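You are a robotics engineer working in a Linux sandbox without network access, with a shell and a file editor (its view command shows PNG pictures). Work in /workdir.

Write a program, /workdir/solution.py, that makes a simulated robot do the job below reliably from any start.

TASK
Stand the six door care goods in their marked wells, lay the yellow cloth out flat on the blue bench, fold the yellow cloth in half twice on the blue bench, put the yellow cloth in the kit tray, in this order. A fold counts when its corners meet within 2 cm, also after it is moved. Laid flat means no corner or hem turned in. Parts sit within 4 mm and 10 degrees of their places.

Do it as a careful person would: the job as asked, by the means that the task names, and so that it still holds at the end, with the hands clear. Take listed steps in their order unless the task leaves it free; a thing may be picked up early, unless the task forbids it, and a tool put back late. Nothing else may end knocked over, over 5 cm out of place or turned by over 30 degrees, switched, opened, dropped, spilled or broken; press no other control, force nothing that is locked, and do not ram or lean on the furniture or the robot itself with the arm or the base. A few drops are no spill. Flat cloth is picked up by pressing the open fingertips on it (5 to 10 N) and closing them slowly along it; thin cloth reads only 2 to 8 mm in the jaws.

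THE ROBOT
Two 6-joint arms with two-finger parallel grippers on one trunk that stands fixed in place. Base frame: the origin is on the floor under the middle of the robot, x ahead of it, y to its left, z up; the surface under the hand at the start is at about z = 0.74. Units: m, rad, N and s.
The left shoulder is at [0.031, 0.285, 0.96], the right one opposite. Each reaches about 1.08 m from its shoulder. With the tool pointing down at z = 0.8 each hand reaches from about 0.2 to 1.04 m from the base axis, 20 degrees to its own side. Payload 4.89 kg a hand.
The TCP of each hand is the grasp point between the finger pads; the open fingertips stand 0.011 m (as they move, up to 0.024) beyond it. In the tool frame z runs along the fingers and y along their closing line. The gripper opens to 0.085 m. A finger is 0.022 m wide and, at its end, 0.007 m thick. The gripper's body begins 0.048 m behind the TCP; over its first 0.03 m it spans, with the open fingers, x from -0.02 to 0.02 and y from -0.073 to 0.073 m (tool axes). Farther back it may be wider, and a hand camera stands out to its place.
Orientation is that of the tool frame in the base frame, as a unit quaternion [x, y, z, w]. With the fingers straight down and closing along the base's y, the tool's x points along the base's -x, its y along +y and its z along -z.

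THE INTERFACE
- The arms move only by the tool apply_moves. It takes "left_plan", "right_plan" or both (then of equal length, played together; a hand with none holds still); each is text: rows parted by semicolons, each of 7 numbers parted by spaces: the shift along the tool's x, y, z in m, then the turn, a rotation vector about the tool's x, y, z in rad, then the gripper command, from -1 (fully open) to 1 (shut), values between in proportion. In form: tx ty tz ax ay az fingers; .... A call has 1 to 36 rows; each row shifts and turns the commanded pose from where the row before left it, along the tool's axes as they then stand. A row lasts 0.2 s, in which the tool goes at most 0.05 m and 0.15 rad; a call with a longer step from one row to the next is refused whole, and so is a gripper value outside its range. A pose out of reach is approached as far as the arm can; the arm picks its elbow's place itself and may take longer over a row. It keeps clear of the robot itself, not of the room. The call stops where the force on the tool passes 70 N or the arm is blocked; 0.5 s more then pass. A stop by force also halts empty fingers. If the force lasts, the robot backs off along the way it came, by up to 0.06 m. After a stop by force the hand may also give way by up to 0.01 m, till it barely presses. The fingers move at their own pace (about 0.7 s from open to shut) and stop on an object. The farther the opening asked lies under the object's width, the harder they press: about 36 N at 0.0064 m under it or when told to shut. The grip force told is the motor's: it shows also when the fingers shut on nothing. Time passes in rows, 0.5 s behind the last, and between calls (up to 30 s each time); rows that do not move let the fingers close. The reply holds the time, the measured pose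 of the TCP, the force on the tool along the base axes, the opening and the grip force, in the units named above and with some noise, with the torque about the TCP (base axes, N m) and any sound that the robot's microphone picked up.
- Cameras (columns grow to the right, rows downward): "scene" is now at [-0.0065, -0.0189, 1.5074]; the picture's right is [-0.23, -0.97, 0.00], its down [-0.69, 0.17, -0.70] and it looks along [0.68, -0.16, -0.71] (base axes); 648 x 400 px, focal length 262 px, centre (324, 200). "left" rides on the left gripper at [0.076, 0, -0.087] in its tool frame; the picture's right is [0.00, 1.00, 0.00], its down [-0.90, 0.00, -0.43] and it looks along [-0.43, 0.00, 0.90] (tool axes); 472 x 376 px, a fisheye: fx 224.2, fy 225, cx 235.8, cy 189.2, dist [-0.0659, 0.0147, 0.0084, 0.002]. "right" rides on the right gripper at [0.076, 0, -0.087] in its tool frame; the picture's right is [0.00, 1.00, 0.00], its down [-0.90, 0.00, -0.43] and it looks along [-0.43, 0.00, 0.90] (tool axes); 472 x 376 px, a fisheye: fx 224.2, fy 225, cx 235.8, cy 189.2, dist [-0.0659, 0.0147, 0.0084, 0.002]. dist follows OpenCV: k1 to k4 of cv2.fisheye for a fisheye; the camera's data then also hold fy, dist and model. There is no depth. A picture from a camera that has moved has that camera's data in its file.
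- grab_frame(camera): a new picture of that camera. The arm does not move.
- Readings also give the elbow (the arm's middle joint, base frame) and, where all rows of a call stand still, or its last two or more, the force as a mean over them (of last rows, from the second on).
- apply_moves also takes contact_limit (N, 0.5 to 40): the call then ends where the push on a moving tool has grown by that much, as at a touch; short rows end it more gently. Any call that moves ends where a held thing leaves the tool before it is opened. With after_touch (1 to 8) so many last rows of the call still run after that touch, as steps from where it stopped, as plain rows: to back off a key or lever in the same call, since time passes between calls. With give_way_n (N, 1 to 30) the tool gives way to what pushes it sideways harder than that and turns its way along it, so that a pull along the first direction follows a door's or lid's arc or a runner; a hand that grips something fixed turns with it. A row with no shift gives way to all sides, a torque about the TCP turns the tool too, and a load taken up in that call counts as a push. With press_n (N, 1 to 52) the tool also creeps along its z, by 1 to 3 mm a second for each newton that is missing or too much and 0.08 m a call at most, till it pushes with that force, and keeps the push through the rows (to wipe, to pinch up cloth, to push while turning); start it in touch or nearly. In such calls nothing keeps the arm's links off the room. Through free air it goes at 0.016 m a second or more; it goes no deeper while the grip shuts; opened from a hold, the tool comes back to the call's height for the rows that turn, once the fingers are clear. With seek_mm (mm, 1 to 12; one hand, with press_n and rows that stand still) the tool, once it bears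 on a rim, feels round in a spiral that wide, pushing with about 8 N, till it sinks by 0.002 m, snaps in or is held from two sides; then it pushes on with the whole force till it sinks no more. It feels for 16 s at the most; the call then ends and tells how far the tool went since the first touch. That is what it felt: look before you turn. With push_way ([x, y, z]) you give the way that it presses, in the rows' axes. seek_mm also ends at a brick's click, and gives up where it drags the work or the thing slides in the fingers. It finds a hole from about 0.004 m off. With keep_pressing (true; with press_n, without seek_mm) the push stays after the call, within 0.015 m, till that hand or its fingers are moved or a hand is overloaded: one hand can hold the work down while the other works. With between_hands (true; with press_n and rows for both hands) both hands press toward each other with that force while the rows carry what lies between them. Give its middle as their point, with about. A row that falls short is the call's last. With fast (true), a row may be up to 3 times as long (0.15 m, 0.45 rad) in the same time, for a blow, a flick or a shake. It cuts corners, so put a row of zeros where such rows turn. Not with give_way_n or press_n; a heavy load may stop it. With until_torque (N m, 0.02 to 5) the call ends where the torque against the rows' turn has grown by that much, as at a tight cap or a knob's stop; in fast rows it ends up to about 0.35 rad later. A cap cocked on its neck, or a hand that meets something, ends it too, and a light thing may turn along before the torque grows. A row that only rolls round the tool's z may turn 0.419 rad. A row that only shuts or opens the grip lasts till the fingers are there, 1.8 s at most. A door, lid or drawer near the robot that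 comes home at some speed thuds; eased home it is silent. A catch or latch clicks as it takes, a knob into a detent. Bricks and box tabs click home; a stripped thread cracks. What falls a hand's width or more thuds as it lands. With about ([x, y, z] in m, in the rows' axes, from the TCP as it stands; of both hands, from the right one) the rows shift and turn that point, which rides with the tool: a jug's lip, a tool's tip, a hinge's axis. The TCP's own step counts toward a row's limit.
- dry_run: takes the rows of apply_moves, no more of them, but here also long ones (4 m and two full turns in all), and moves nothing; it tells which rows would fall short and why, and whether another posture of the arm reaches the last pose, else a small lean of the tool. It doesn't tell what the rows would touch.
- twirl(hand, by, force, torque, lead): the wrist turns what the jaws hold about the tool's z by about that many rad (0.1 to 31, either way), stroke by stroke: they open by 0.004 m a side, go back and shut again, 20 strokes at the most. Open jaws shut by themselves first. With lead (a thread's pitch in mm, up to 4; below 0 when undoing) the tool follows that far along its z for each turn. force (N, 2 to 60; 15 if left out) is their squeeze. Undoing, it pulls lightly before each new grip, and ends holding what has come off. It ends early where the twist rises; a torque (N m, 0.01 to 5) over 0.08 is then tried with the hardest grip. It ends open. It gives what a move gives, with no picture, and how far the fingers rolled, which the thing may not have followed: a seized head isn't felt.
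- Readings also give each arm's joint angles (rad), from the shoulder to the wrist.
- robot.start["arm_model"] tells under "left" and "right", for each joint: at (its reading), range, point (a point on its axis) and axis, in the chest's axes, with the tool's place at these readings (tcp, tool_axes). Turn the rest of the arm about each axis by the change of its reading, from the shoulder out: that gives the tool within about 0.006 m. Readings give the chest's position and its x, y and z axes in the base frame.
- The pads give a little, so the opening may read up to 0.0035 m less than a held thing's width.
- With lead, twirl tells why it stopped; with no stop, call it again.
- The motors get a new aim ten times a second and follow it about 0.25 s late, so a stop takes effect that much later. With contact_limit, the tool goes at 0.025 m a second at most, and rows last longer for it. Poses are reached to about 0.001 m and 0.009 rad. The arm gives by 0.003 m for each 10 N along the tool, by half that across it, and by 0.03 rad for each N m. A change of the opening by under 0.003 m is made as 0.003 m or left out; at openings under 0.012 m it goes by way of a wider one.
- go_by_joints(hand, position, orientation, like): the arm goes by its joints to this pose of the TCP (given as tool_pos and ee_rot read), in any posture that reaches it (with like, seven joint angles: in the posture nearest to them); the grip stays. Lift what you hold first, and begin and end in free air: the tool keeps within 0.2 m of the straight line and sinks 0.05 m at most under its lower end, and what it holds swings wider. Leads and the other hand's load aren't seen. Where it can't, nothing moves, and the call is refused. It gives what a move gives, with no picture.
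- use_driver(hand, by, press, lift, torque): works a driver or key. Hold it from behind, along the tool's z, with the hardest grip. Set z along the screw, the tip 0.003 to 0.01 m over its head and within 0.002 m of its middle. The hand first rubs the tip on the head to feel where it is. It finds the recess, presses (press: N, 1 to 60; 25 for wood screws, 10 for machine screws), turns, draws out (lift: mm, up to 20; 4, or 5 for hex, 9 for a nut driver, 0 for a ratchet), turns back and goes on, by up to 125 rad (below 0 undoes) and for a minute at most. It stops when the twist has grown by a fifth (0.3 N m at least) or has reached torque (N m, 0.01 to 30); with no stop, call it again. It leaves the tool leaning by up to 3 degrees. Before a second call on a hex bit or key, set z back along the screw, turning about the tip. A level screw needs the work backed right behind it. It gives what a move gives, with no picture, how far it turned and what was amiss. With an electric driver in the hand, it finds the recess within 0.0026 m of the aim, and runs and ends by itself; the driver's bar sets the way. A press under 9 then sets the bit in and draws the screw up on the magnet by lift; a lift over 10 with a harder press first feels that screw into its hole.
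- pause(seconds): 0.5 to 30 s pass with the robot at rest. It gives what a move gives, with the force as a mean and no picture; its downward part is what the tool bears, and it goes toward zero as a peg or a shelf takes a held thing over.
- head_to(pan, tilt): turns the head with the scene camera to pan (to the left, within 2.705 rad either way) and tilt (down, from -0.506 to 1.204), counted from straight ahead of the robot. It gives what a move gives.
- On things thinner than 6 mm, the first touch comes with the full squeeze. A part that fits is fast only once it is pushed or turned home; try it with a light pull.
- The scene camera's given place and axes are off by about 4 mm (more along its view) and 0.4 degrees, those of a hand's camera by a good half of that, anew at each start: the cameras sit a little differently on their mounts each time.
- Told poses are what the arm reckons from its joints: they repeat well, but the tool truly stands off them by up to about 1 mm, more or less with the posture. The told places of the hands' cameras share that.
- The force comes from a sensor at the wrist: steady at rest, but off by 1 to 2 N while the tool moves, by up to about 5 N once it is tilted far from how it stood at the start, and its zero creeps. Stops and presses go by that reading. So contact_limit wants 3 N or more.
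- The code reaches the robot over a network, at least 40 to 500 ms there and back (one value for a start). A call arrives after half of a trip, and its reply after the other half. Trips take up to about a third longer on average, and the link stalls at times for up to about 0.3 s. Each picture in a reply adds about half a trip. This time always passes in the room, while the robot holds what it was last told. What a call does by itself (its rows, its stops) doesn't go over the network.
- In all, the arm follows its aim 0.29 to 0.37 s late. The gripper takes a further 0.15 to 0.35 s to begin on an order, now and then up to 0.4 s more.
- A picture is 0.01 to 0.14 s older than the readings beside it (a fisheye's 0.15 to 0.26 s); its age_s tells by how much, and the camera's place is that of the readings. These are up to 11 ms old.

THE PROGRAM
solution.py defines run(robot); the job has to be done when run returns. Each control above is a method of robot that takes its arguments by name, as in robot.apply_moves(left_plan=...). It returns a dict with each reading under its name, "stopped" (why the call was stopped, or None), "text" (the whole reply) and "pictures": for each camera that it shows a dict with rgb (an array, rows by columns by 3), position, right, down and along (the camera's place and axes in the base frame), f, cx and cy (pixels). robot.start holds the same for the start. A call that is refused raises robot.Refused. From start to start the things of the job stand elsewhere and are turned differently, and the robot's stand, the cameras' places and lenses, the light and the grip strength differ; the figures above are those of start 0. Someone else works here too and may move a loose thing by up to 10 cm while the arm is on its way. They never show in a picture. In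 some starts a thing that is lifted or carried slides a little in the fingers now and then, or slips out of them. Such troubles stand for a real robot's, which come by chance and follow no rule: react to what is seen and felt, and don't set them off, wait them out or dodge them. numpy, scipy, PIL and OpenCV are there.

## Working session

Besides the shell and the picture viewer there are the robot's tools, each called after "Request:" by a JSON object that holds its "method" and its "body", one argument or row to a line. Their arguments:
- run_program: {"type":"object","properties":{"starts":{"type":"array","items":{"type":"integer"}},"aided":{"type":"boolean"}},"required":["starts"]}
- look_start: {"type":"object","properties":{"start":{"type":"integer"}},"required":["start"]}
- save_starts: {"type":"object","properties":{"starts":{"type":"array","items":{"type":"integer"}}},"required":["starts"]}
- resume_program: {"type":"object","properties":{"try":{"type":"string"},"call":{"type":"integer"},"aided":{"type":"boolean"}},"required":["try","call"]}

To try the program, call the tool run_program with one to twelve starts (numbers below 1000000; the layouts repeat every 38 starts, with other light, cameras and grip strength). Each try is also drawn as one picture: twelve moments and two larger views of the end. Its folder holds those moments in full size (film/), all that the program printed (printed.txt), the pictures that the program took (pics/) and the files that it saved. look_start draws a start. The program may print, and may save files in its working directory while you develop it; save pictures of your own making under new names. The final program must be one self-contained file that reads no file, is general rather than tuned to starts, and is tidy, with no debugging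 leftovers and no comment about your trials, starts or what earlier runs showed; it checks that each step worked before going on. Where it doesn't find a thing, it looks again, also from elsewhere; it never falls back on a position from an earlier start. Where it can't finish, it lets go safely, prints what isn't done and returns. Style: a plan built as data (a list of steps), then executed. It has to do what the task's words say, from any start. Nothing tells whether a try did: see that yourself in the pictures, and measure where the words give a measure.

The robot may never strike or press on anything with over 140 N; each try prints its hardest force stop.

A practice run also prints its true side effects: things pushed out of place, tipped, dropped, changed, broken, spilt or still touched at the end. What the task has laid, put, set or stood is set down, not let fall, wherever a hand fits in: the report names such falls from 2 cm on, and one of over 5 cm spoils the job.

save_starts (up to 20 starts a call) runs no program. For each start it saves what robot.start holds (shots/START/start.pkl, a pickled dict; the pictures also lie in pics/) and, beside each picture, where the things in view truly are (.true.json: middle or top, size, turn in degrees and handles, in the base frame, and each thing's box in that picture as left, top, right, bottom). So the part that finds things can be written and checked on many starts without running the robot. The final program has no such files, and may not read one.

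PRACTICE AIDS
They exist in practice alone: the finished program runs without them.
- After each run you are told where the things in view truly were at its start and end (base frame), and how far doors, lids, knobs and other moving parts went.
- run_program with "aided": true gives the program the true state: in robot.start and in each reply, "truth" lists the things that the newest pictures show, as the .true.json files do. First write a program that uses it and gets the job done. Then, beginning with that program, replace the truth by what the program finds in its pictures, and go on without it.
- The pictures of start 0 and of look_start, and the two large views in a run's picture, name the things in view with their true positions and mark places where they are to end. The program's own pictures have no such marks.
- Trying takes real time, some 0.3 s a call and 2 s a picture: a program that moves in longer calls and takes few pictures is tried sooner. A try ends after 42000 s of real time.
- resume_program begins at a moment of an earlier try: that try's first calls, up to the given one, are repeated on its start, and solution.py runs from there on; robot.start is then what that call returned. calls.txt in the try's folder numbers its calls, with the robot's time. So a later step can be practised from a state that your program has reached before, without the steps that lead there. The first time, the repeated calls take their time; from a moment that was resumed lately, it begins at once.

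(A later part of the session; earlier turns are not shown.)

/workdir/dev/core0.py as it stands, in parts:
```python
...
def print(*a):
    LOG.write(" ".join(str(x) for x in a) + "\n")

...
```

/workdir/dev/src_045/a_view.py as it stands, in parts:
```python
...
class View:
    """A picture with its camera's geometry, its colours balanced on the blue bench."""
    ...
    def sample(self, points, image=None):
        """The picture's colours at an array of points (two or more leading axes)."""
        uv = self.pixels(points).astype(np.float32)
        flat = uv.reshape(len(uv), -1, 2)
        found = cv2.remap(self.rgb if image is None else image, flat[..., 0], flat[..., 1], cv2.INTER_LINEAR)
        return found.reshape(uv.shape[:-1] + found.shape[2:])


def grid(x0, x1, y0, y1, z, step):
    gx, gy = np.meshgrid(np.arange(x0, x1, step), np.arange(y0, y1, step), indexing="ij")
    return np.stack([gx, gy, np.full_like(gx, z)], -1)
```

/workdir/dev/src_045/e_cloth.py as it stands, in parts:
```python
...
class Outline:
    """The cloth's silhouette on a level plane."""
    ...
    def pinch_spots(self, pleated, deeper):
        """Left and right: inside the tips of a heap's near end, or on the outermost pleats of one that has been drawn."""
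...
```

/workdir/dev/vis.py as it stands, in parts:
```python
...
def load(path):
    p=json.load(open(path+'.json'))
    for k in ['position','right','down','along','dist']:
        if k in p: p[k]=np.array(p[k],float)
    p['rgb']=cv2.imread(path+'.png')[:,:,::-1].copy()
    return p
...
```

View /workdir/pics/m.png

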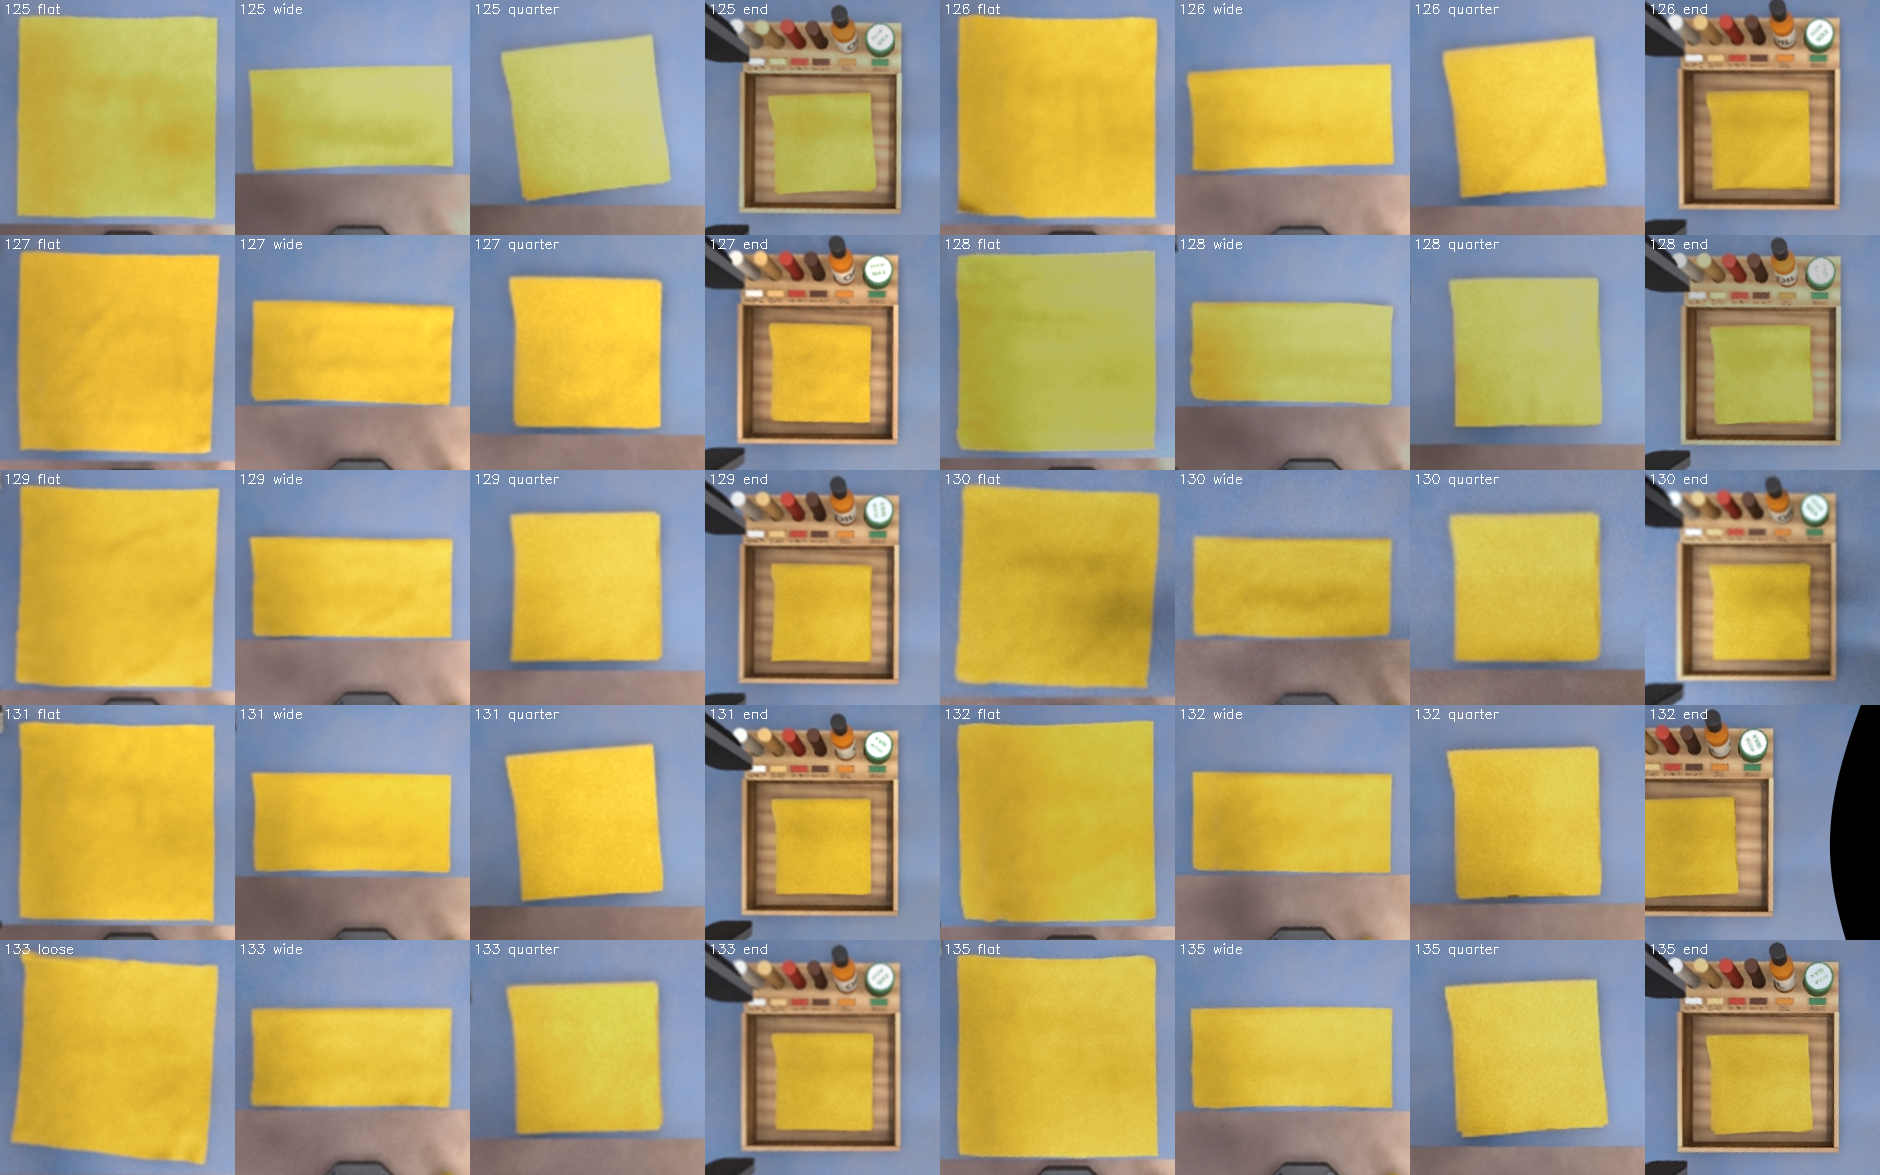

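```bash
cd /workdir; cat src/d_goods.py; cat dev/seq.py; cat dev/fake2.py
```

```text
CARRY = BENCH + 0.048   # the height of a carried good's foot
TRAVEL = 0.93           # the height at which an empty hand clears the goods
AISLE = FRONT + 0.04    # goods go along the bench's front at this x
LEAFLET = 0.9           # the leaflet leans behind this x
LANE = -0.09            # both hands reach the whole cloth where its middle is at this y


class Job:
    """The robot and what it has found out so far."""

    def __init__(self, robot):
        self.rig = Rig(robot)
        self.attempt = 0
        self.tray = None
        self.home = None        # the tray's y before it was slid
        self.wells = {}         # each good's well, in the tray's axes
        self.feet = {}          # where each good stands
        self.waiting = []       # the goods that are not yet in their wells
        self.good, self.hand, self.held = None, "right", None   # the good in work, its hand, its foot in that tool's frame
        self.before = []        # views of the tray without the good in work
        self.cloth, self.shape = None, "loose"
        self.pleated = False    # whether the heap has been drawn out once
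        self.redraws = 0        # how often the cloth lay flat but for a corner

    def elsewhere(self):
        """A shift of the places to look from, another one for each try of a step."""
        return self.attempt % 4 * np.array([-0.02, 0.015, 0.02])

    def gate(self):
        """Where the left hand, which cannot reach the wells, leaves goods for the right one."""
        return np.array([AISLE + 0.01, self.tray.middle[1] + 0.43])

    def hand_for(self, p):
        left, right = (posture(hand, at(p, TRAVEL), upright())[1] for hand in HANDS)
        return "left" if p[1] > self.gate()[1] + 0.06 or right < min(0.02, left) else "right"

    def way_from(self, p):
        """The way to the tray's bay: along the bench's front, round the cloth, and squarely over the near wall."""
        (x, y), gate = self.tray.middle, self.gate()
        entry = np.clip(p[1], y - 0.06, y + 0.06)
        way = [gate if p[1] > gate[1] else (AISLE, p[1]), (AISLE, entry), (x - 0.06, entry)]
        return way[2:] if p[0] > x - 0.14 and p[1] < y + 0.135 else way

    def others(self):
        return {good: foot for good, foot in self.feet.items() if good is not self.good}


def park(job, hand):
    job.rig.rise(hand, TRAVEL)
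    place, (p, R) = (0.60, job.tray.middle[1] + 0.75) if hand == "left" else (0.75, job.tray.middle[1]), job.rig.aim[hand]
    if np.linalg.norm(p[:2] - place) > 0.01:
        job.rig.move({hand: [(at(place, 0.98), upright(attitude(R)[2]))]})


def look_round(rig, hand, p):
    """Three views from one place, with the hand turned a quarter further for each."""
    views, order = [], 1 if attitude(rig.aim[hand][1])[2] < 0 else -1
    for yaw in (-np.pi / 2, 0, np.pi / 2)[::order]:
        rig.move({hand: [(p, upright(yaw), OPEN)]})
        views.append(rig.look(hand))
    return views[::order]


def look_into_tray(job):
    job.rig.rise("right", TRAVEL)
    return look_round(job.rig, "right", job.tray.point(0.02, 0, 0.96))


def find_tray(job):
    job.rig.rise("right", TRAVEL)
    for y in (job.tray.middle[1] if job.tray else -0.3, -0.42, -0.18):
        job.rig.move({"right": [(np.array([0.80, y, 0.98]), upright(), OPEN)]})
        view = job.rig.look("right")
        with suppress(Trouble):
            job.tray = Tray(view)
            if DEV: print("TRAY", job.tray.middle, np.degrees(job.tray.turn))
            return view
    raise Trouble("the tray is not in view")


def find_wells(job):
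    """Finds the wells, reads their marks and lets them tell how the right camera sits."""
    views = [find_tray(job)]
    views += look_round(job.rig, "right", job.tray.point(0.085, 0, 0.86) + job.elsewhere())
    sightings = [(view, k, find_well(view, good, job.tray.point(*well)))
                 for k, (good, well) in enumerate(zip(GOODS, Tray.WELLS)) for view in views]
    sightings = [sighting for sighting in sightings if sighting[2] is not None]
    wells = [middle for view, k, middle in sightings if view is views[2]]
    if len(wells) < 6 or len(sightings) < 15:
        raise Trouble("the wells are not in view")
    job.rig.mount["right"] = fit_mount(sightings)
    marks = [near(well - 0.0275 * at(heading(job.tray.turn)), 0.002, 0.0005, Tray.BLOCK) for well in wells[:4]]
    sticks = sticks_by_colour([np.median(views[2].sample(mark), (0, 1)) for mark in marks])
    job.wells = dict(zip([*sticks, BOTTLE, TIN], Tray.WELLS))
    if DEV: print("WELLS", len(sightings), job.rig.mount["right"] * 1000, [g.name for g in sticks])
    find_tray(job)
    park(job, "right")


def find_goods(job):
    """Finds the six goods and lets them tell how the left camera sits."""
    rig, y = job.rig, job.tray.middle[1] + 0.59
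    rig.rise("left", 0.98)
    views = [view for side in (-0.11, 0.11) for view in look_round(rig, "left", [0.78, y + side, 0.98] + job.elsewhere())]
    feet = []
    for good in (TIN, BOTTLE, *STICKS):
        feet.append(locate(views, good, grid(FRONT, LEAFLET, y - 0.32, y + 0.3, BENCH, 0.0025), feet))
        if DEV: print("FOUND", feet[-1], locate.score)
    job.waiting = [TIN, BOTTLE, *sticks_by_colour([stick_colour(views, foot) for foot in feet[2:]])]
    job.feet = dict(zip(job.waiting, feet))
    sightings = [(view, good, pinpoint(view, good, foot)) for good, foot in job.feet.items() for view in views]
    rig.mount["left"] = fit_mount([(view, good, foot + good.body / 2 * Z) for view, good, foot in sightings if foot is not None])
    if DEV: print("GOODS", rig.mount["left"] * 1000, {g.name[:5]: (f[:2] - KNOWN[g.name]["centre"][:2]).round(3) for g, f in job.feet.items() if g.name in KNOWN})


def free_turn(job, foot, liked):
    """The hand's orientation that leaves its fingers most room round the good at this place."""
    def room(yaw):
        least = min(0.02, LEAFLET - foot[0] - 0.07 * abs(np.sin(yaw)) - 0.02 * abs(np.cos(yaw)))
        for other, there in job.others().items():
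            over = there[2] + other.height - foot[2] - job.good.grip
            extent = 0.011 if over < 0.031 else 0.02, job.good.radius + 0.016 + max(0, over - 0.012) / 2
            beyond = np.maximum(abs((there - foot) @ upright(yaw))[:2] - extent, 0)
            least = min(least, np.linalg.norm(beyond) - other.radius)
        return least - 0.002 * abs(yaw - liked)

    return upright(max(np.linspace(-np.pi / 2, np.pi / 2, 25), key=room))


def holds_good(job):
    return job.rig.gap[job.hand] < 2 * job.good.radius and abs(job.rig.width(job.hand) - 2 * job.good.radius) < 0.0022


def held_foot(job):
    p, R = job.rig.pose(job.hand)
    return p + R @ job.held


def reach_over(job, hand, p, R):
    park(job, OTHER[hand])
    job.hand = hand
    job.rig.rise(hand, TRAVEL)
    job.rig.move({hand: [(at(p, TRAVEL), R, OPEN), (p + 0.11 * Z,)]})


def grip(job, foot, tips, depth):
    """Feels down the last depth to this point with the open fingertips and shuts them on the good."""
    rig, hand, width = job.rig, job.hand, 2 * job.good.radius
    goal = tips - tip_reach(width) * rig.aim[hand][1][:, 2]
    rig.move({hand: [(None, None, width + 0.016), (goal + (depth + 0.005) * Z,)]}, speed=0.1)
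    if not rig.move({hand: [(goal,)]}, speed=0.025, contact_limit=6):
        if rig.aim[hand][0][2] > goal[2] + 0.006:
            raise Trouble("a finger has met something")
        rig.move({hand: [(rig.aim[hand][0] + 0.004 * Z,)]})
    rig.set_gap([hand], width - 0.004)
    if not holds_good(job):
        raise Trouble(f"the {job.good.name} is not in the jaws")
    p, R = rig.pose(hand)
    job.held = R.T @ (foot - p) * [1, 0, 1]


def take(job, hand):
    """Looks at the standing good from close by and grips it."""
    good, foot = job.good, job.feet[job.good]
    reach_over(job, hand, foot, free_turn(job, foot, np.pi / 2 * (hand == "right")))
    foot = pinpoint(job.rig.look(hand), good, foot)
    if DEV: print("HOVER", good.name, foot, pinpoint.score, KNOWN.get(good.name, {}).get("centre"))
    if foot is None:
        raise Trouble(f"the {good.name} is no longer where it was")
    job.feet[good] = foot
    grip(job, foot, foot + good.grip * Z, min(good.height, 0.06) - good.grip)


def carry(job, feet, R=None, speed=0.12, **options):
    """Takes the held good's foot through these points. False where it ended at a touch."""
    if DEV: print("  carry", np.round(feet[-1], 4))
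    now = job.rig.pose(job.hand)[1]
    reached = job.rig.move({job.hand: [(foot - (now if R is None else R) @ job.held, R) for foot in feet]}, speed, **options)
    if not holds_good(job):
        raise Trouble(f"the {job.good.name} has left the jaws")
    return reached


def bring(job, way, R, bulk=0.0):
    """Lifts the good just clear of the tray and of the goods by this way and carries it along. One that lies has more bulk."""
    foot = held_foot(job)
    path = np.concatenate([np.linspace(a, b, 50) for a, b in zip([foot[:2], *way], way)])
    tops = [there[2] + other.height + 0.008 for other, there in job.others().items()
            if np.linalg.norm(path - there[:2], axis=1).min() < other.radius + job.good.radius + 0.014 + 4 * bulk]
    height = max(CARRY, foot[2], *tops) + bulk
    carry(job, [at(foot, height)])
    carry(job, [at(xy, height) for xy in way], R)


def lower(job, foot):
    return carry(job, [foot], speed=0.025, contact_limit=4)


def release(job):
    rig, hand, foot = job.rig, job.hand, held_foot(job)
    job.feet[job.good], job.held = at(foot, job.tray.ground(foot)), None
    rig.set_gap([hand], 2 * job.good.radius + 0.01)
    p, R = rig.aim[hand]
    rig.move({hand: [(p - 0.04 * R[:, 2],), (at(p - 0.04 * R[:, 2], TRAVEL),)]})


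def set_down(job):
    if lower(job, at(held_foot(job), BENCH - 0.012)):
        raise Trouble(f"the {job.good.name} has not met the bench")
    release(job)


def leave_at_gate(job, *way):
    bring(job, [*way, job.gate()], free_turn(job, at(job.gate(), BENCH), attitude(job.rig.aim[job.hand][1])[2]))
    set_down(job)


def seat(job):
    """Carries the good to its well, looks at the well once more and feels the good in."""
    tray, good = job.tray, job.good
    x, y = job.wells[good]
    bring(job, [*job.way_from(job.feet[good]), tray.point(x - 0.065, y)[:2]], upright(np.pi / 2 + tray.turn))
    well = find_well(job.rig.look("right"), good, tray.point(x, y))
    if DEV: print("WELL", well, find_well.score, "foot", held_foot(job), "true", KNOWN.get(good.name, {}).get("centre"), KNOWN.get(good.name, {}).get("tilt"))
    if well is None:
        raise Trouble(f"the well of the {good.name} is not in view")
    well = well + [-0.0005, 0.0003, 0]
    carry(job, [at(well, CARRY)])
    lower(job, well + 0.002 * Z)
    for miss in (0 * X, -X, X, Y, -Y, X + Y, -X - Y, Y - X, X - Y):
        foot = held_foot(job)
        carry(job, [foot + 0.003 * Z, at(well + 0.0016 * miss, foot[2] + 0.003)], speed=0.03)
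        lower(job, at(well + 0.0016 * miss, Tray.FLOOR - 0.008))
        if DEV: print("INSERT", miss, held_foot(job) - at(well, Tray.FLOOR), job.rig.now["right_wrist_torque"])
        if held_foot(job)[2] < Tray.FLOOR + 0.007:
            return release(job)
    raise Trouble(f"the {good.name} does not go into its well")


def stand_next_good(job):
    """Stands the good that is foremost on the way in its well, so that none is carried over another."""
    def distance(good):
        return np.linalg.norm(np.diff([job.feet[good][:2], *job.way_from(job.feet[good])], axis=0), axis=1).sum()

    if not job.attempt or not job.before:
        job.good, job.before = min(job.waiting, key=distance), []
        if DEV: tag("ref")
        job.before = look_into_tray(job)
    if DEV: tag(job.good.name.split()[0])
    if job.hand_for(job.feet[job.good]) == "left":
        take(job, "left")
        leave_at_gate(job)
    take(job, "right")
    seat(job)
    job.waiting.remove(job.good)


def search_tray(job):
    views, y = look_into_tray(job), job.tray.middle[1]
    places = grid(FRONT, 1.0, y - 0.17, y + 0.24, Tray.RIM, 0.003).reshape(-1, 3)
    return find_pose(views, [*map(changed, job.before, views)], job.good, job.tray, places)


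def search_bench(job, xy):
    hand = job.hand_for(xy)
    park(job, OTHER[hand])
    views = look_round(job.rig, hand, at(xy, 0.95) + job.elsewhere())
    places = near(xy, 0.18, 0.003, BENCH + 0.025).reshape(-1, 3)
    places = places[is_clear(places, job.others().values()) & (job.tray.ground(places) == BENCH) & (places[:, 0] < LEAFLET + 0.02)]
    return find_pose(views, [~is_yellow(view.rgb) for view in views], job.good, job.tray, places)


def search(job, lost):
    """The foot and axis of the good in work, looked for where it was lost and then all along the bench."""
    y = job.tray.middle[1]
    spots = sorted(((0.74, y + offset) for offset in (-0.22, 0, 0.24, 0.46, 0.68)), key=lambda xy: abs(xy[1] - lost[1]))
    for xy in [(min(lost[0], 0.8), lost[1])] * int(lost[1] > y + 0.15) + spots:
        with suppress(Trouble):
            return search_tray(job) if xy[1] == y else search_bench(job, xy)
    raise Trouble(f"the {job.good.name} is not found")


def stance_over(job, foot, axis):
    """Where the fingertips take a fallen good, the hand for it and that hand's yaw."""
    tips = foot + job.good.grip * axis - min(0.008, job.good.radius - 0.004) * Z
    hand = job.hand_for(tips + 0.045 * axis)
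    yaws = np.clip(posture(hand, tips, upright())[0] + np.linspace(-2.85, 2.85, 200), -3.1, 3.1)
    return tips, hand, max(yaws, key=lambda angle: heading(angle) @ axis[:2])


def roll_clear(job, foot, axis):
    """Where a wall or another good leaves a finger no room beside a lying good, rolls it away under the shut fingertips."""
    rig, radius, (tips, hand, yaw) = job.rig, job.good.radius, stance_over(job, foot, axis)

    def blocked(side):
        beside = tips + (radius + np.linspace(0.003, 0.022, 9))[:, None, None] * side + np.linspace(-0.012, 0.012, 5)[:, None] * axis
        return np.any([job.tray.ground(beside) > tips[2]] + [np.linalg.norm((beside - there)[..., :2], axis=-1) < other.radius
                                                             for other, there in job.others().items()], 0).sum()

    way = min((s * at(across(heading(yaw))) for s in (1, -1)), key=blocked)
    if not blocked(-way):
        return False
    top = foot + job.good.body / 2 * axis + (radius + tip_reach(0)) * Z
    reach_over(job, hand, top - 0.04 * Z, upright(yaw))
    rig.set_gap([hand], 0.0)
    for start, stroke in ((0.002, 0.007), (0.002, 0.013), (0.006, 0.018), (0.015, 0.018)):     # it rolls half of each stroke
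        rig.move({hand: [(top + start * way + 0.012 * Z,)]}, speed=0.06)
        touched = not rig.move({hand: [(top + start * way - 0.012 * Z,)]}, speed=0.015, contact_limit=3)
        if touched and rig.aim[hand][0][2] < top[2] + 0.003:
            rig.move({hand: [(), (rig.aim[hand][0] + stroke * way,), ()]}, speed=0.02, press_n=4)
        rig.rise(hand, top[2] + 0.012)
    return True


def stand_up(job, foot, axis):
    """Takes a fallen good across its axis and tips it upright at the bench's front, where the hand may lie level."""
    (tips, hand, yaw), tilt, lean = stance_over(job, foot, axis), min(np.arccos(axis[2]), np.pi / 2), 0.2
    reach_over(job, hand, tips, orientation(*lean * across(heading(yaw)), yaw))
    grip(job, foot, tips, 0.03)
    place = np.array([AISLE, np.clip(foot[1], job.tray.middle[1] + 0.17, job.gate()[1])])
    beside_tray = [(np.clip(foot[0], AISLE, 0.71), place[1] - 0.02)] * int(foot[1] < place[1])
    bring(job, [*beside_tray, place], orientation(0, lean, 0), bulk=job.good.radius)
    carry(job, [held_foot(job)], orientation(0, lean - tilt, 0))
    set_down(job)
    job.rig.move({hand: [(at(place, TRAVEL), upright())]})


def find_again(job):
    """The foot and axis of the good in work. Where its ends look alike, the foot is the one nearer to where it was."""
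    good = job.good
    for hand in HANDS:
        park(job, hand)
    foot, axis = search(job, job.feet[good])
    if DEV: print("REFOUND", foot + axis * good.height / 2, axis, find_pose.score, KNOWN.get(good.name))
    top = foot + good.height * axis
    fell_back = abs(axis[2]) < 0.2 and (top - foot)[:2] @ (job.feet[good] - (foot + top) / 2)[:2] > 0
    if good is not BOTTLE and (axis[2] < -0.2 or fell_back):
        foot, axis = top, -axis
    job.feet[good] = foot
    return foot, axis


def regain_good(job):
    """After a mishap: a good that is still held is put back on the bench. Then it is looked for, and stood up if need be."""
    good = job.good
    if job.held is not None and holds_good(job):
        leave_at_gate(job, (AISLE, min(held_foot(job)[1], job.gate()[1])))
        find_tray(job)
    elif job.held is not None:
        stop = held_foot(job)
        job.feet[good], job.held = stop + np.clip(job.feet[good] - stop, -0.03, 0.03), None
    job.rig.set_gap([job.hand], 2 * good.radius + 0.016)
    foot, axis = find_again(job)
    for _ in range(3):
        if abs(axis[2]) < 0.2 and roll_clear(job, foot, axis):
            foot, axis = find_again(job)
    if axis[2] < 0.95:
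        if DEV: tag("standup")
        stand_up(job, foot, axis)


def slide_tray(job, limit):
    """Slides the tray by its right wall to its own place, or to this y where that lies farther right."""
    rig = job.rig
    find_tray(job)
    home = job.tray.middle[1] if job.home is None else job.home
    goal = min(home, limit)
    shift = goal - job.tray.middle[1]
    if abs(shift) < 0.012:
        return
    wall = job.tray.point(0.005, 0.0035 - Tray.HALF[1], Tray.RIM + 0.007)
    rig.move({"right": [(at(wall, TRAVEL), upright(), 0.035), (wall + 0.025 * Z,)]})
    if not rig.move({"right": [(wall,)]}, speed=0.025, contact_limit=6):
        raise Trouble("a finger has met the tray")
    rig.set_gap(["right"], 0.003)
    if not 0.004 < rig.width("right") < 0.012:
        raise Trouble("the tray's wall is not in the jaws")
    job.home = home
    rig.move({"right": [(wall + shift * Y,)]}, speed=0.05)
    rig.set_gap(["right"], 0.03)
    job.tray.middle[1] = goal
    find_tray(job)
    if abs(goal - job.tray.middle[1]) > 0.012:
        raise Trouble("the tray has not followed")


def make_room(job):
    slide_tray(job, LANE - 0.34)


def put_tray_back(job):
    slide_tray(job, np.inf)


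def let_go_of_tray(job):
    job.rig.set_gap(["right"], 0.035)
# seq.py RUN START per [from to]: top views of all survey pictures of an unaided run -> pics/m.png
import sys,glob,json,numpy as np,cv2
sys.path.insert(0,'/workdir'); import solution as S
run,s,per=sys.argv[1],sys.argv[2],int(sys.argv[3]); lo,hi=map(int,sys.argv[4:6]) if len(sys.argv)>4 else (0,9999); ims=[]
for f in sorted(glob.glob(f'/workdir/runs/{run}_start{s}/pics/*_right.json'),key=lambda f:int(f.split('/')[-1].split('_')[0])):
    p=json.load(open(f)); z=p['position'][2]; n=int(f.split('/')[-1].split('_')[0])
    if not lo<=n<=hi or abs(p['right'][0]+1)>.02 or not (abs(z-1.117)<.006 or abs(z-1.027)<.004 or abs(z-1.067)<.004): continue
    p['rgb']=cv2.imread(f[:-4]+'png')[...,::-1]; v=S.View(p)
    try: o=S.Outline(v,.742,least=.08)
    except S.Trouble: continue
    im=np.clip(v.sample(S.grid(.55,.97,-.30,.12,.742,.00175)),0,255).astype(np.uint8)[::-1,::-1,::-1][:240,:240].copy()
    kind='heap' if o.is_heap() else 'side' if o.has_side_turned_in() else 'draw'
    cv2.putText(im,f'{n} {o.shape(1.5)} {o.area:.2f} {kind}',(3,13),0,.45,(255,255,255),1); ims.append(im)
while len(ims)%per: ims.append(0*ims[0])
cv2.imwrite('/workdir/pics/m.png',np.vstack([np.hstack(ims[i:i+per]) for i in range(0,len(ims),per)]))
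"""Kinematic stand-in for the whole program: checks rows, reach, joints and code paths."""
import sys,pickle,numpy as np,glob,os,builtins
from scipy.spatial.transform import Rotation as Rot
sys.path.insert(0,'/workdir/dev'); import kin
os.makedirs('/tmp/fk',exist_ok=True); os.chdir('/tmp/fk')
ns={}; exec(open('/workdir/solution.py').read(),ns); G=type('G',(),{'__getattr__':lambda s,k:ns[k]})()
np.set_printoptions(precision=3,suppress=True,linewidth=200)
class Robot:
    class Refused(Exception): pass
    thick=0.002; label=''
    def __init__(s):
        s.start=pickle.load(open('/workdir/shots/5/start.pkl','rb')); s.now={k:v for k,v in s.start.items() if k!='pictures'}
        s.arm={h:kin.Arm(s.start,h) for h in ('left','right')}
        for h,a in s.arm.items(): a.ik(a.tcp,a.R0)
    def pause(s,**k): return s.now
    def grab_frame(s,camera): return dict(pictures={camera:s.start['pictures'][camera]})
    def apply_moves(s,**k):
        s.now=dict(s.now,stopped=None); hs=[h for h in ('left','right') if h+'_plan' in k]; warn={}
        for rows in zip(*[k[h+'_plan'].split(';') for h in hs]):
            if 'contact_limit' in k and len(hs)==2 and abs(s.now['left_tool_pos'][1]-s.now['right_tool_pos'][1])>0.25: s.now['stopped']='touch'; break
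            for h,r in zip(hs,rows):
                p=np.array(s.now[h+'_tool_pos']); R=Rot.from_quat(s.now[h+'_ee_rot'])
                r=np.array(r.split(),float); assert np.linalg.norm(r[:3])<=0.05 and np.linalg.norm(r[3:6])<=0.15,(r,s.label)
                p=p+R.apply(r[:3]); R=R*Rot.from_rotvec(r[3:6]); m=ns['posture'](h,p,R.as_matrix())[1]; e,room,j=s.arm[h].ik(p,R.as_matrix())
                if m<0.012: warn['REACH'+h]=min(warn.get('REACH'+h,(9,)),(round(m,3),p.round(3).tolist()))
                if room<0.03: warn['JOINT'+h]=min(warn.get('JOINT'+h,(9,)),(round(room,3),j,p.round(3).tolist()))
                s.now[h+'_tool_pos']=p; s.now[h+'_ee_rot']=R.as_quat(); s.now[h+'_grip_width']=max(s.thick,(1-r[6])/2*0.085); s.now[h+'_grasp_force']=20
            d=kin.gap(*s.arm.values())
            if d<0.045: warn['ARMS']=min(warn.get('ARMS',(9,)),(round(d,3),np.round(s.now['left_tool_pos'],3).tolist(),np.round(s.now['right_tool_pos'],3).tolist()))
        if k.get('contact_limit')==4: s.now['stopped']='touch'
        for w,v in warn.items(): print(s.label,w,*v)
        rows=k[hs[0]+'_plan'].split(';'); assert len(rows)<=36
        s.now['t']+=0.2*len(rows)+0.7
        return s.now
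def make(y=-0.33):
    r=Robot(); job=G.Job(r); job.rig.look=lambda c:None; ns['DEV']=None
    job.tray=G.Tray.__new__(G.Tray); job.tray.middle=np.array([.798,y]); job.tray.turn=0; job.lane=y+.24
    return r,job
if 'goods' in sys.argv:
  for ty in (-.33,-.23):
    for xy in ((.70,0),(.82,-.06),(.82,.08),(.62,0),(.62,.2),(.62,.45),(.8,.42),(.65,.6),(.8,.8),(.62,.85),(.75,-.2)):
      for yaw in (0,1.57,-1.57,3.1,-3.1):
        r,job=make(ty); good=job.good=G.STICKS[0]; r.thick=2*good.radius; r.label=f"{ty} {xy} {yaw}"
        for h in G.HANDS: G.park(job,h)
        foot=np.array([xy[0],ty+xy[1],.752]); job.feet={good:foot}
        G.stand_up(job,foot,G.at(G.heading(yaw)))
  print('held',job.feet,r.arm['right'].rng)
if 'cloth' in sys.argv:
  class Sq:
    def __init__(s,x0,x1,y0,y1,sh):
        s.corners=s.tips=s.inside=np.array([[x0,y1],[x1,y1],[x1,y0],[x0,y0]]); s.middle=s.corners.mean(0); s.sh=sh; s.blunt=np.zeros(4); s.area=1
    def shape(s,*a): return s.sh
    def near_corners(s): return list(s.corners[[0,3]])
  for ty in (-.33,-.23):
    r,job=make(ty); L=G.LANE; nxt=[None]
    def Out(view,z,window=None,least=0,beside=None):
        if window is not None: x,y=window[0]+0.03,(window[2]+window[3])/2; return Sq(x,x+.1,y,y,'')
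        return nxt[0]
    ns['Outline']=Out
    flat,wide,long,quarter=Sq(.605,.897,L-.146,L+.146,'flat'),Sq(.6,.746,L-.146,L+.146,'wide'),Sq(.596,.888,L-.045,L+.105,'long'),Sq(.602,.75,L-.05,L+.1,'quarter')
    for f,a,b in ((G.draw_out,flat,flat),(G.first_fold,flat,wide),(G.turn_lengthwise,wide,long),(G.second_fold,long,quarter),(G.stow,quarter,Sq(.69,.84,ty-.073,ty+.073,'quarter'))):
        r.label=f"{ty} {f.__name__}"; nxt[0]=a; G.survey(job); nxt[0]=b; t=r.now['t']; f(job); print(r.label,round(r.now['t']-t))
    r.label='corners'; nxt[0]=flat; G.survey(job); G.near_corner_lacks(job); G.smooth_corner(job,'left',.02); G.survey(job); G.near_corner_lacks(job); G.smooth_corner(job,'right',.02); G.survey(job)
    for a,b in (((.68,-.05),(.68,-.09)),((.66,-.05),(.78,-.1)),((.78,-.05),(.66,-.1)),((.78,-.05),(.66,-.14)),((.62,-.0),(.74,-.05))):
        r.label=f'heap {a} {b}'; flat.pinch_spots=lambda *k:[np.array(a),np.array(b)]; G.open_heap(job); G.survey(job)
    for c in (flat,wide,long,quarter):
        r.label=f"{ty} back {c.sh}"; nxt[0]=c; G.survey(job); G.take_near_edge(job,.018,alike=c is wide); c.corners-=[.025,0]; G.regain_cloth(job)
  for x0,x1,ya,yb in ((.605,.9,-.24,-.2),(.605,.9,-.2,-.24),(.61,.9,-.2,-.2),(.6,.89,-.25,-.25),(.62,.91,-.17,-.17)):
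        r.label=f"side {x0} {ya} {yb}"; c=Sq(x0,x1,ya,0.04,'loose'); c.corners[2,1]=yb; nxt[0]=c; G.survey(job); G.draw_by_side(job)
if 'seat' in sys.argv:
    r,job=make(); job.wells=dict(zip(G.GOODS,G.Tray.WELLS)); job.waiting=list(G.GOODS)
    job.feet={g:np.array([.65+.04*k,.05+.09*k,.74]) for k,g in enumerate(G.GOODS)}
    ns['pinpoint']=lambda v,g,f:(setattr(r,'thick',2*g.radius),f)[1]; ns['find_well']=lambda v,g,p:G.at(p,G.Tray.BLOCK)
    for k in range(6):
        r.label=f'seat{k}'; t=r.now['t']; G.stand_next_good(job); print(job.good.name,job.feet[job.good],round(r.now['t']-t))
    n=[0]
    def fp(views,masks,good,tray,places):
        n[0]+=1; print('search',len(places),places.mean(0))
        if n[0]<5: raise G.Trouble('no')
        return np.array([.7,-.3,.755]),np.array([1.,0,0])
    ns['find_pose']=fp; ns['changed']=lambda a,b:0; ns['is_yellow']=lambda a:np.array(True); job.rig.look=lambda c:type('V',(),{'rgb':0})
    job.held=np.zeros(3); r.thick=0; r.now['right_grip_width']=0; r.label='regain'; r.thick=2*job.good.radius; G.regain_good(job); print(job.feet[job.good])
```

```bash
cd /workdir; export OMP_NUM_THREADS=1; cat > dev/first.py <<'E'
# first.py RUN per n starts: heap with pinch spots and the next n surveys -> pics/m.png
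import sys,glob,json,numpy as np,cv2
sys.path.insert(0,'/workdir'); import solution as S
per,nn=int(sys.argv[1]),int(sys.argv[2]); ims=[]
for rs in sys.argv[3:]:
  run,s=rs.split(':'); k=-1
  for f in sorted(glob.glob(f'/workdir/runs/{run}_start{s}/pics/*_right.json'),key=lambda f:int(f.split('/')[-1].split('_')[0])):
    p=json.load(open(f)); z=p['position'][2]
    if abs(p['right'][0]+1)>.02 or not (abs(z-1.117)<.006 or abs(z-1.067)<.004): continue
    if k<0 and abs(z-1.067)>.004 or k>=0 and abs(z-1.117)>.006: continue
    if k<0 and p['position'][1]<-.33: continue
    p['rgb']=cv2.imread(f[:-4]+'png')[...,::-1]; v=S.View(p)
    try: o=S.Outline(v,.752 if k<0 else .742,least=.08,window=(.53,1.09,-.33,.4))
    except S.Trouble: continue
    if k<0 and o.area>.6: continue
    k+=1
    x1,y1,st=(o.middle[0]+.13,o.middle[1]+.13,.26/240) if k==0 else (.97,.12,.00175)
    im=np.clip(v.sample(S.grid(x1-240*st,x1,y1-240*st,y1,.752 if k==0 else .742,st)),0,255).astype(np.uint8)[:240,:240][::-1,::-1,::-1].copy()
    if k==0:
        for q in o.pinch_spots(False,0): cv2.circle(im,(int((y1-q[1])/st),int((x1-q[0])/st)),3,(0,0,255),-1)
        print(rs,o.middle.round(3),np.round(o.pinch_spots(False,0),3).tolist(),round(o.area,2))
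    cv2.putText(im,f'{s} {o.area:.2f}',(3,13),0,.45,(255,255,255),1); ims.append(im)
    if k==nn: break
while len(ims)%per: ims.append(0*ims[0])
cv2.imwrite('/workdir/pics/m.png',np.vstack([np.hstack(ims[i:i+per]) for i in range(0,len(ims),per)]))
E
python dev/first.py 8 1 $(for s in 124 125 126 127 128 129 130 131 132 133 135 137; do echo 045:$s; done) 035:108 044:112 044:113 044:114
```

```text
045:124 [ 0.822 -0.05 ] [[0.733, 0.001], [0.733, -0.066]] 0.3
045:125 [ 0.804 -0.052] [[0.714, -0.001], [0.708, -0.07]] 0.31
045:126 [ 0.852 -0.079] [[0.789, -0.022], [0.774, -0.084]] 0.26
045:127 [ 0.848 -0.072] [[0.766, -0.042], [0.767, -0.106]] 0.24
045:128 [ 0.795 -0.081] [[0.72, -0.03], [0.713, -0.088]] 0.24
045:129 [ 0.836 -0.054] [[0.746, -0.013], [0.744, -0.062]] 0.28
045:130 [ 0.806 -0.056] [[0.718, -0.025], [0.721, -0.08]] 0.27
045:131 [ 0.879 -0.069] [[0.816, -0.003], [0.799, -0.052]] 0.25
045:132 [0.807 0.051] [[0.727, 0.096], [0.723, 0.031]] 0.28
045:133 [ 0.876 -0.052] [[0.777, -0.016], [0.791, -0.066]] 0.28
045:135 [ 0.915 -0.082] [[0.844, -0.006], [0.813, -0.058]] 0.32
045:137 [0.812 0.021] [[0.753, 0.096], [0.722, 0.046]] 0.29
044:112 [ 0.885 -0.025] [[0.82, 0.052], [0.808, -0.045]] 0.28
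044:113 [ 0.813 -0.06 ] [[0.732, -0.008], [0.728, -0.064]] 0.27
044:114 [ 0.89  -0.062] [[0.799, -0.022], [0.806, -0.077]] 0.26
```

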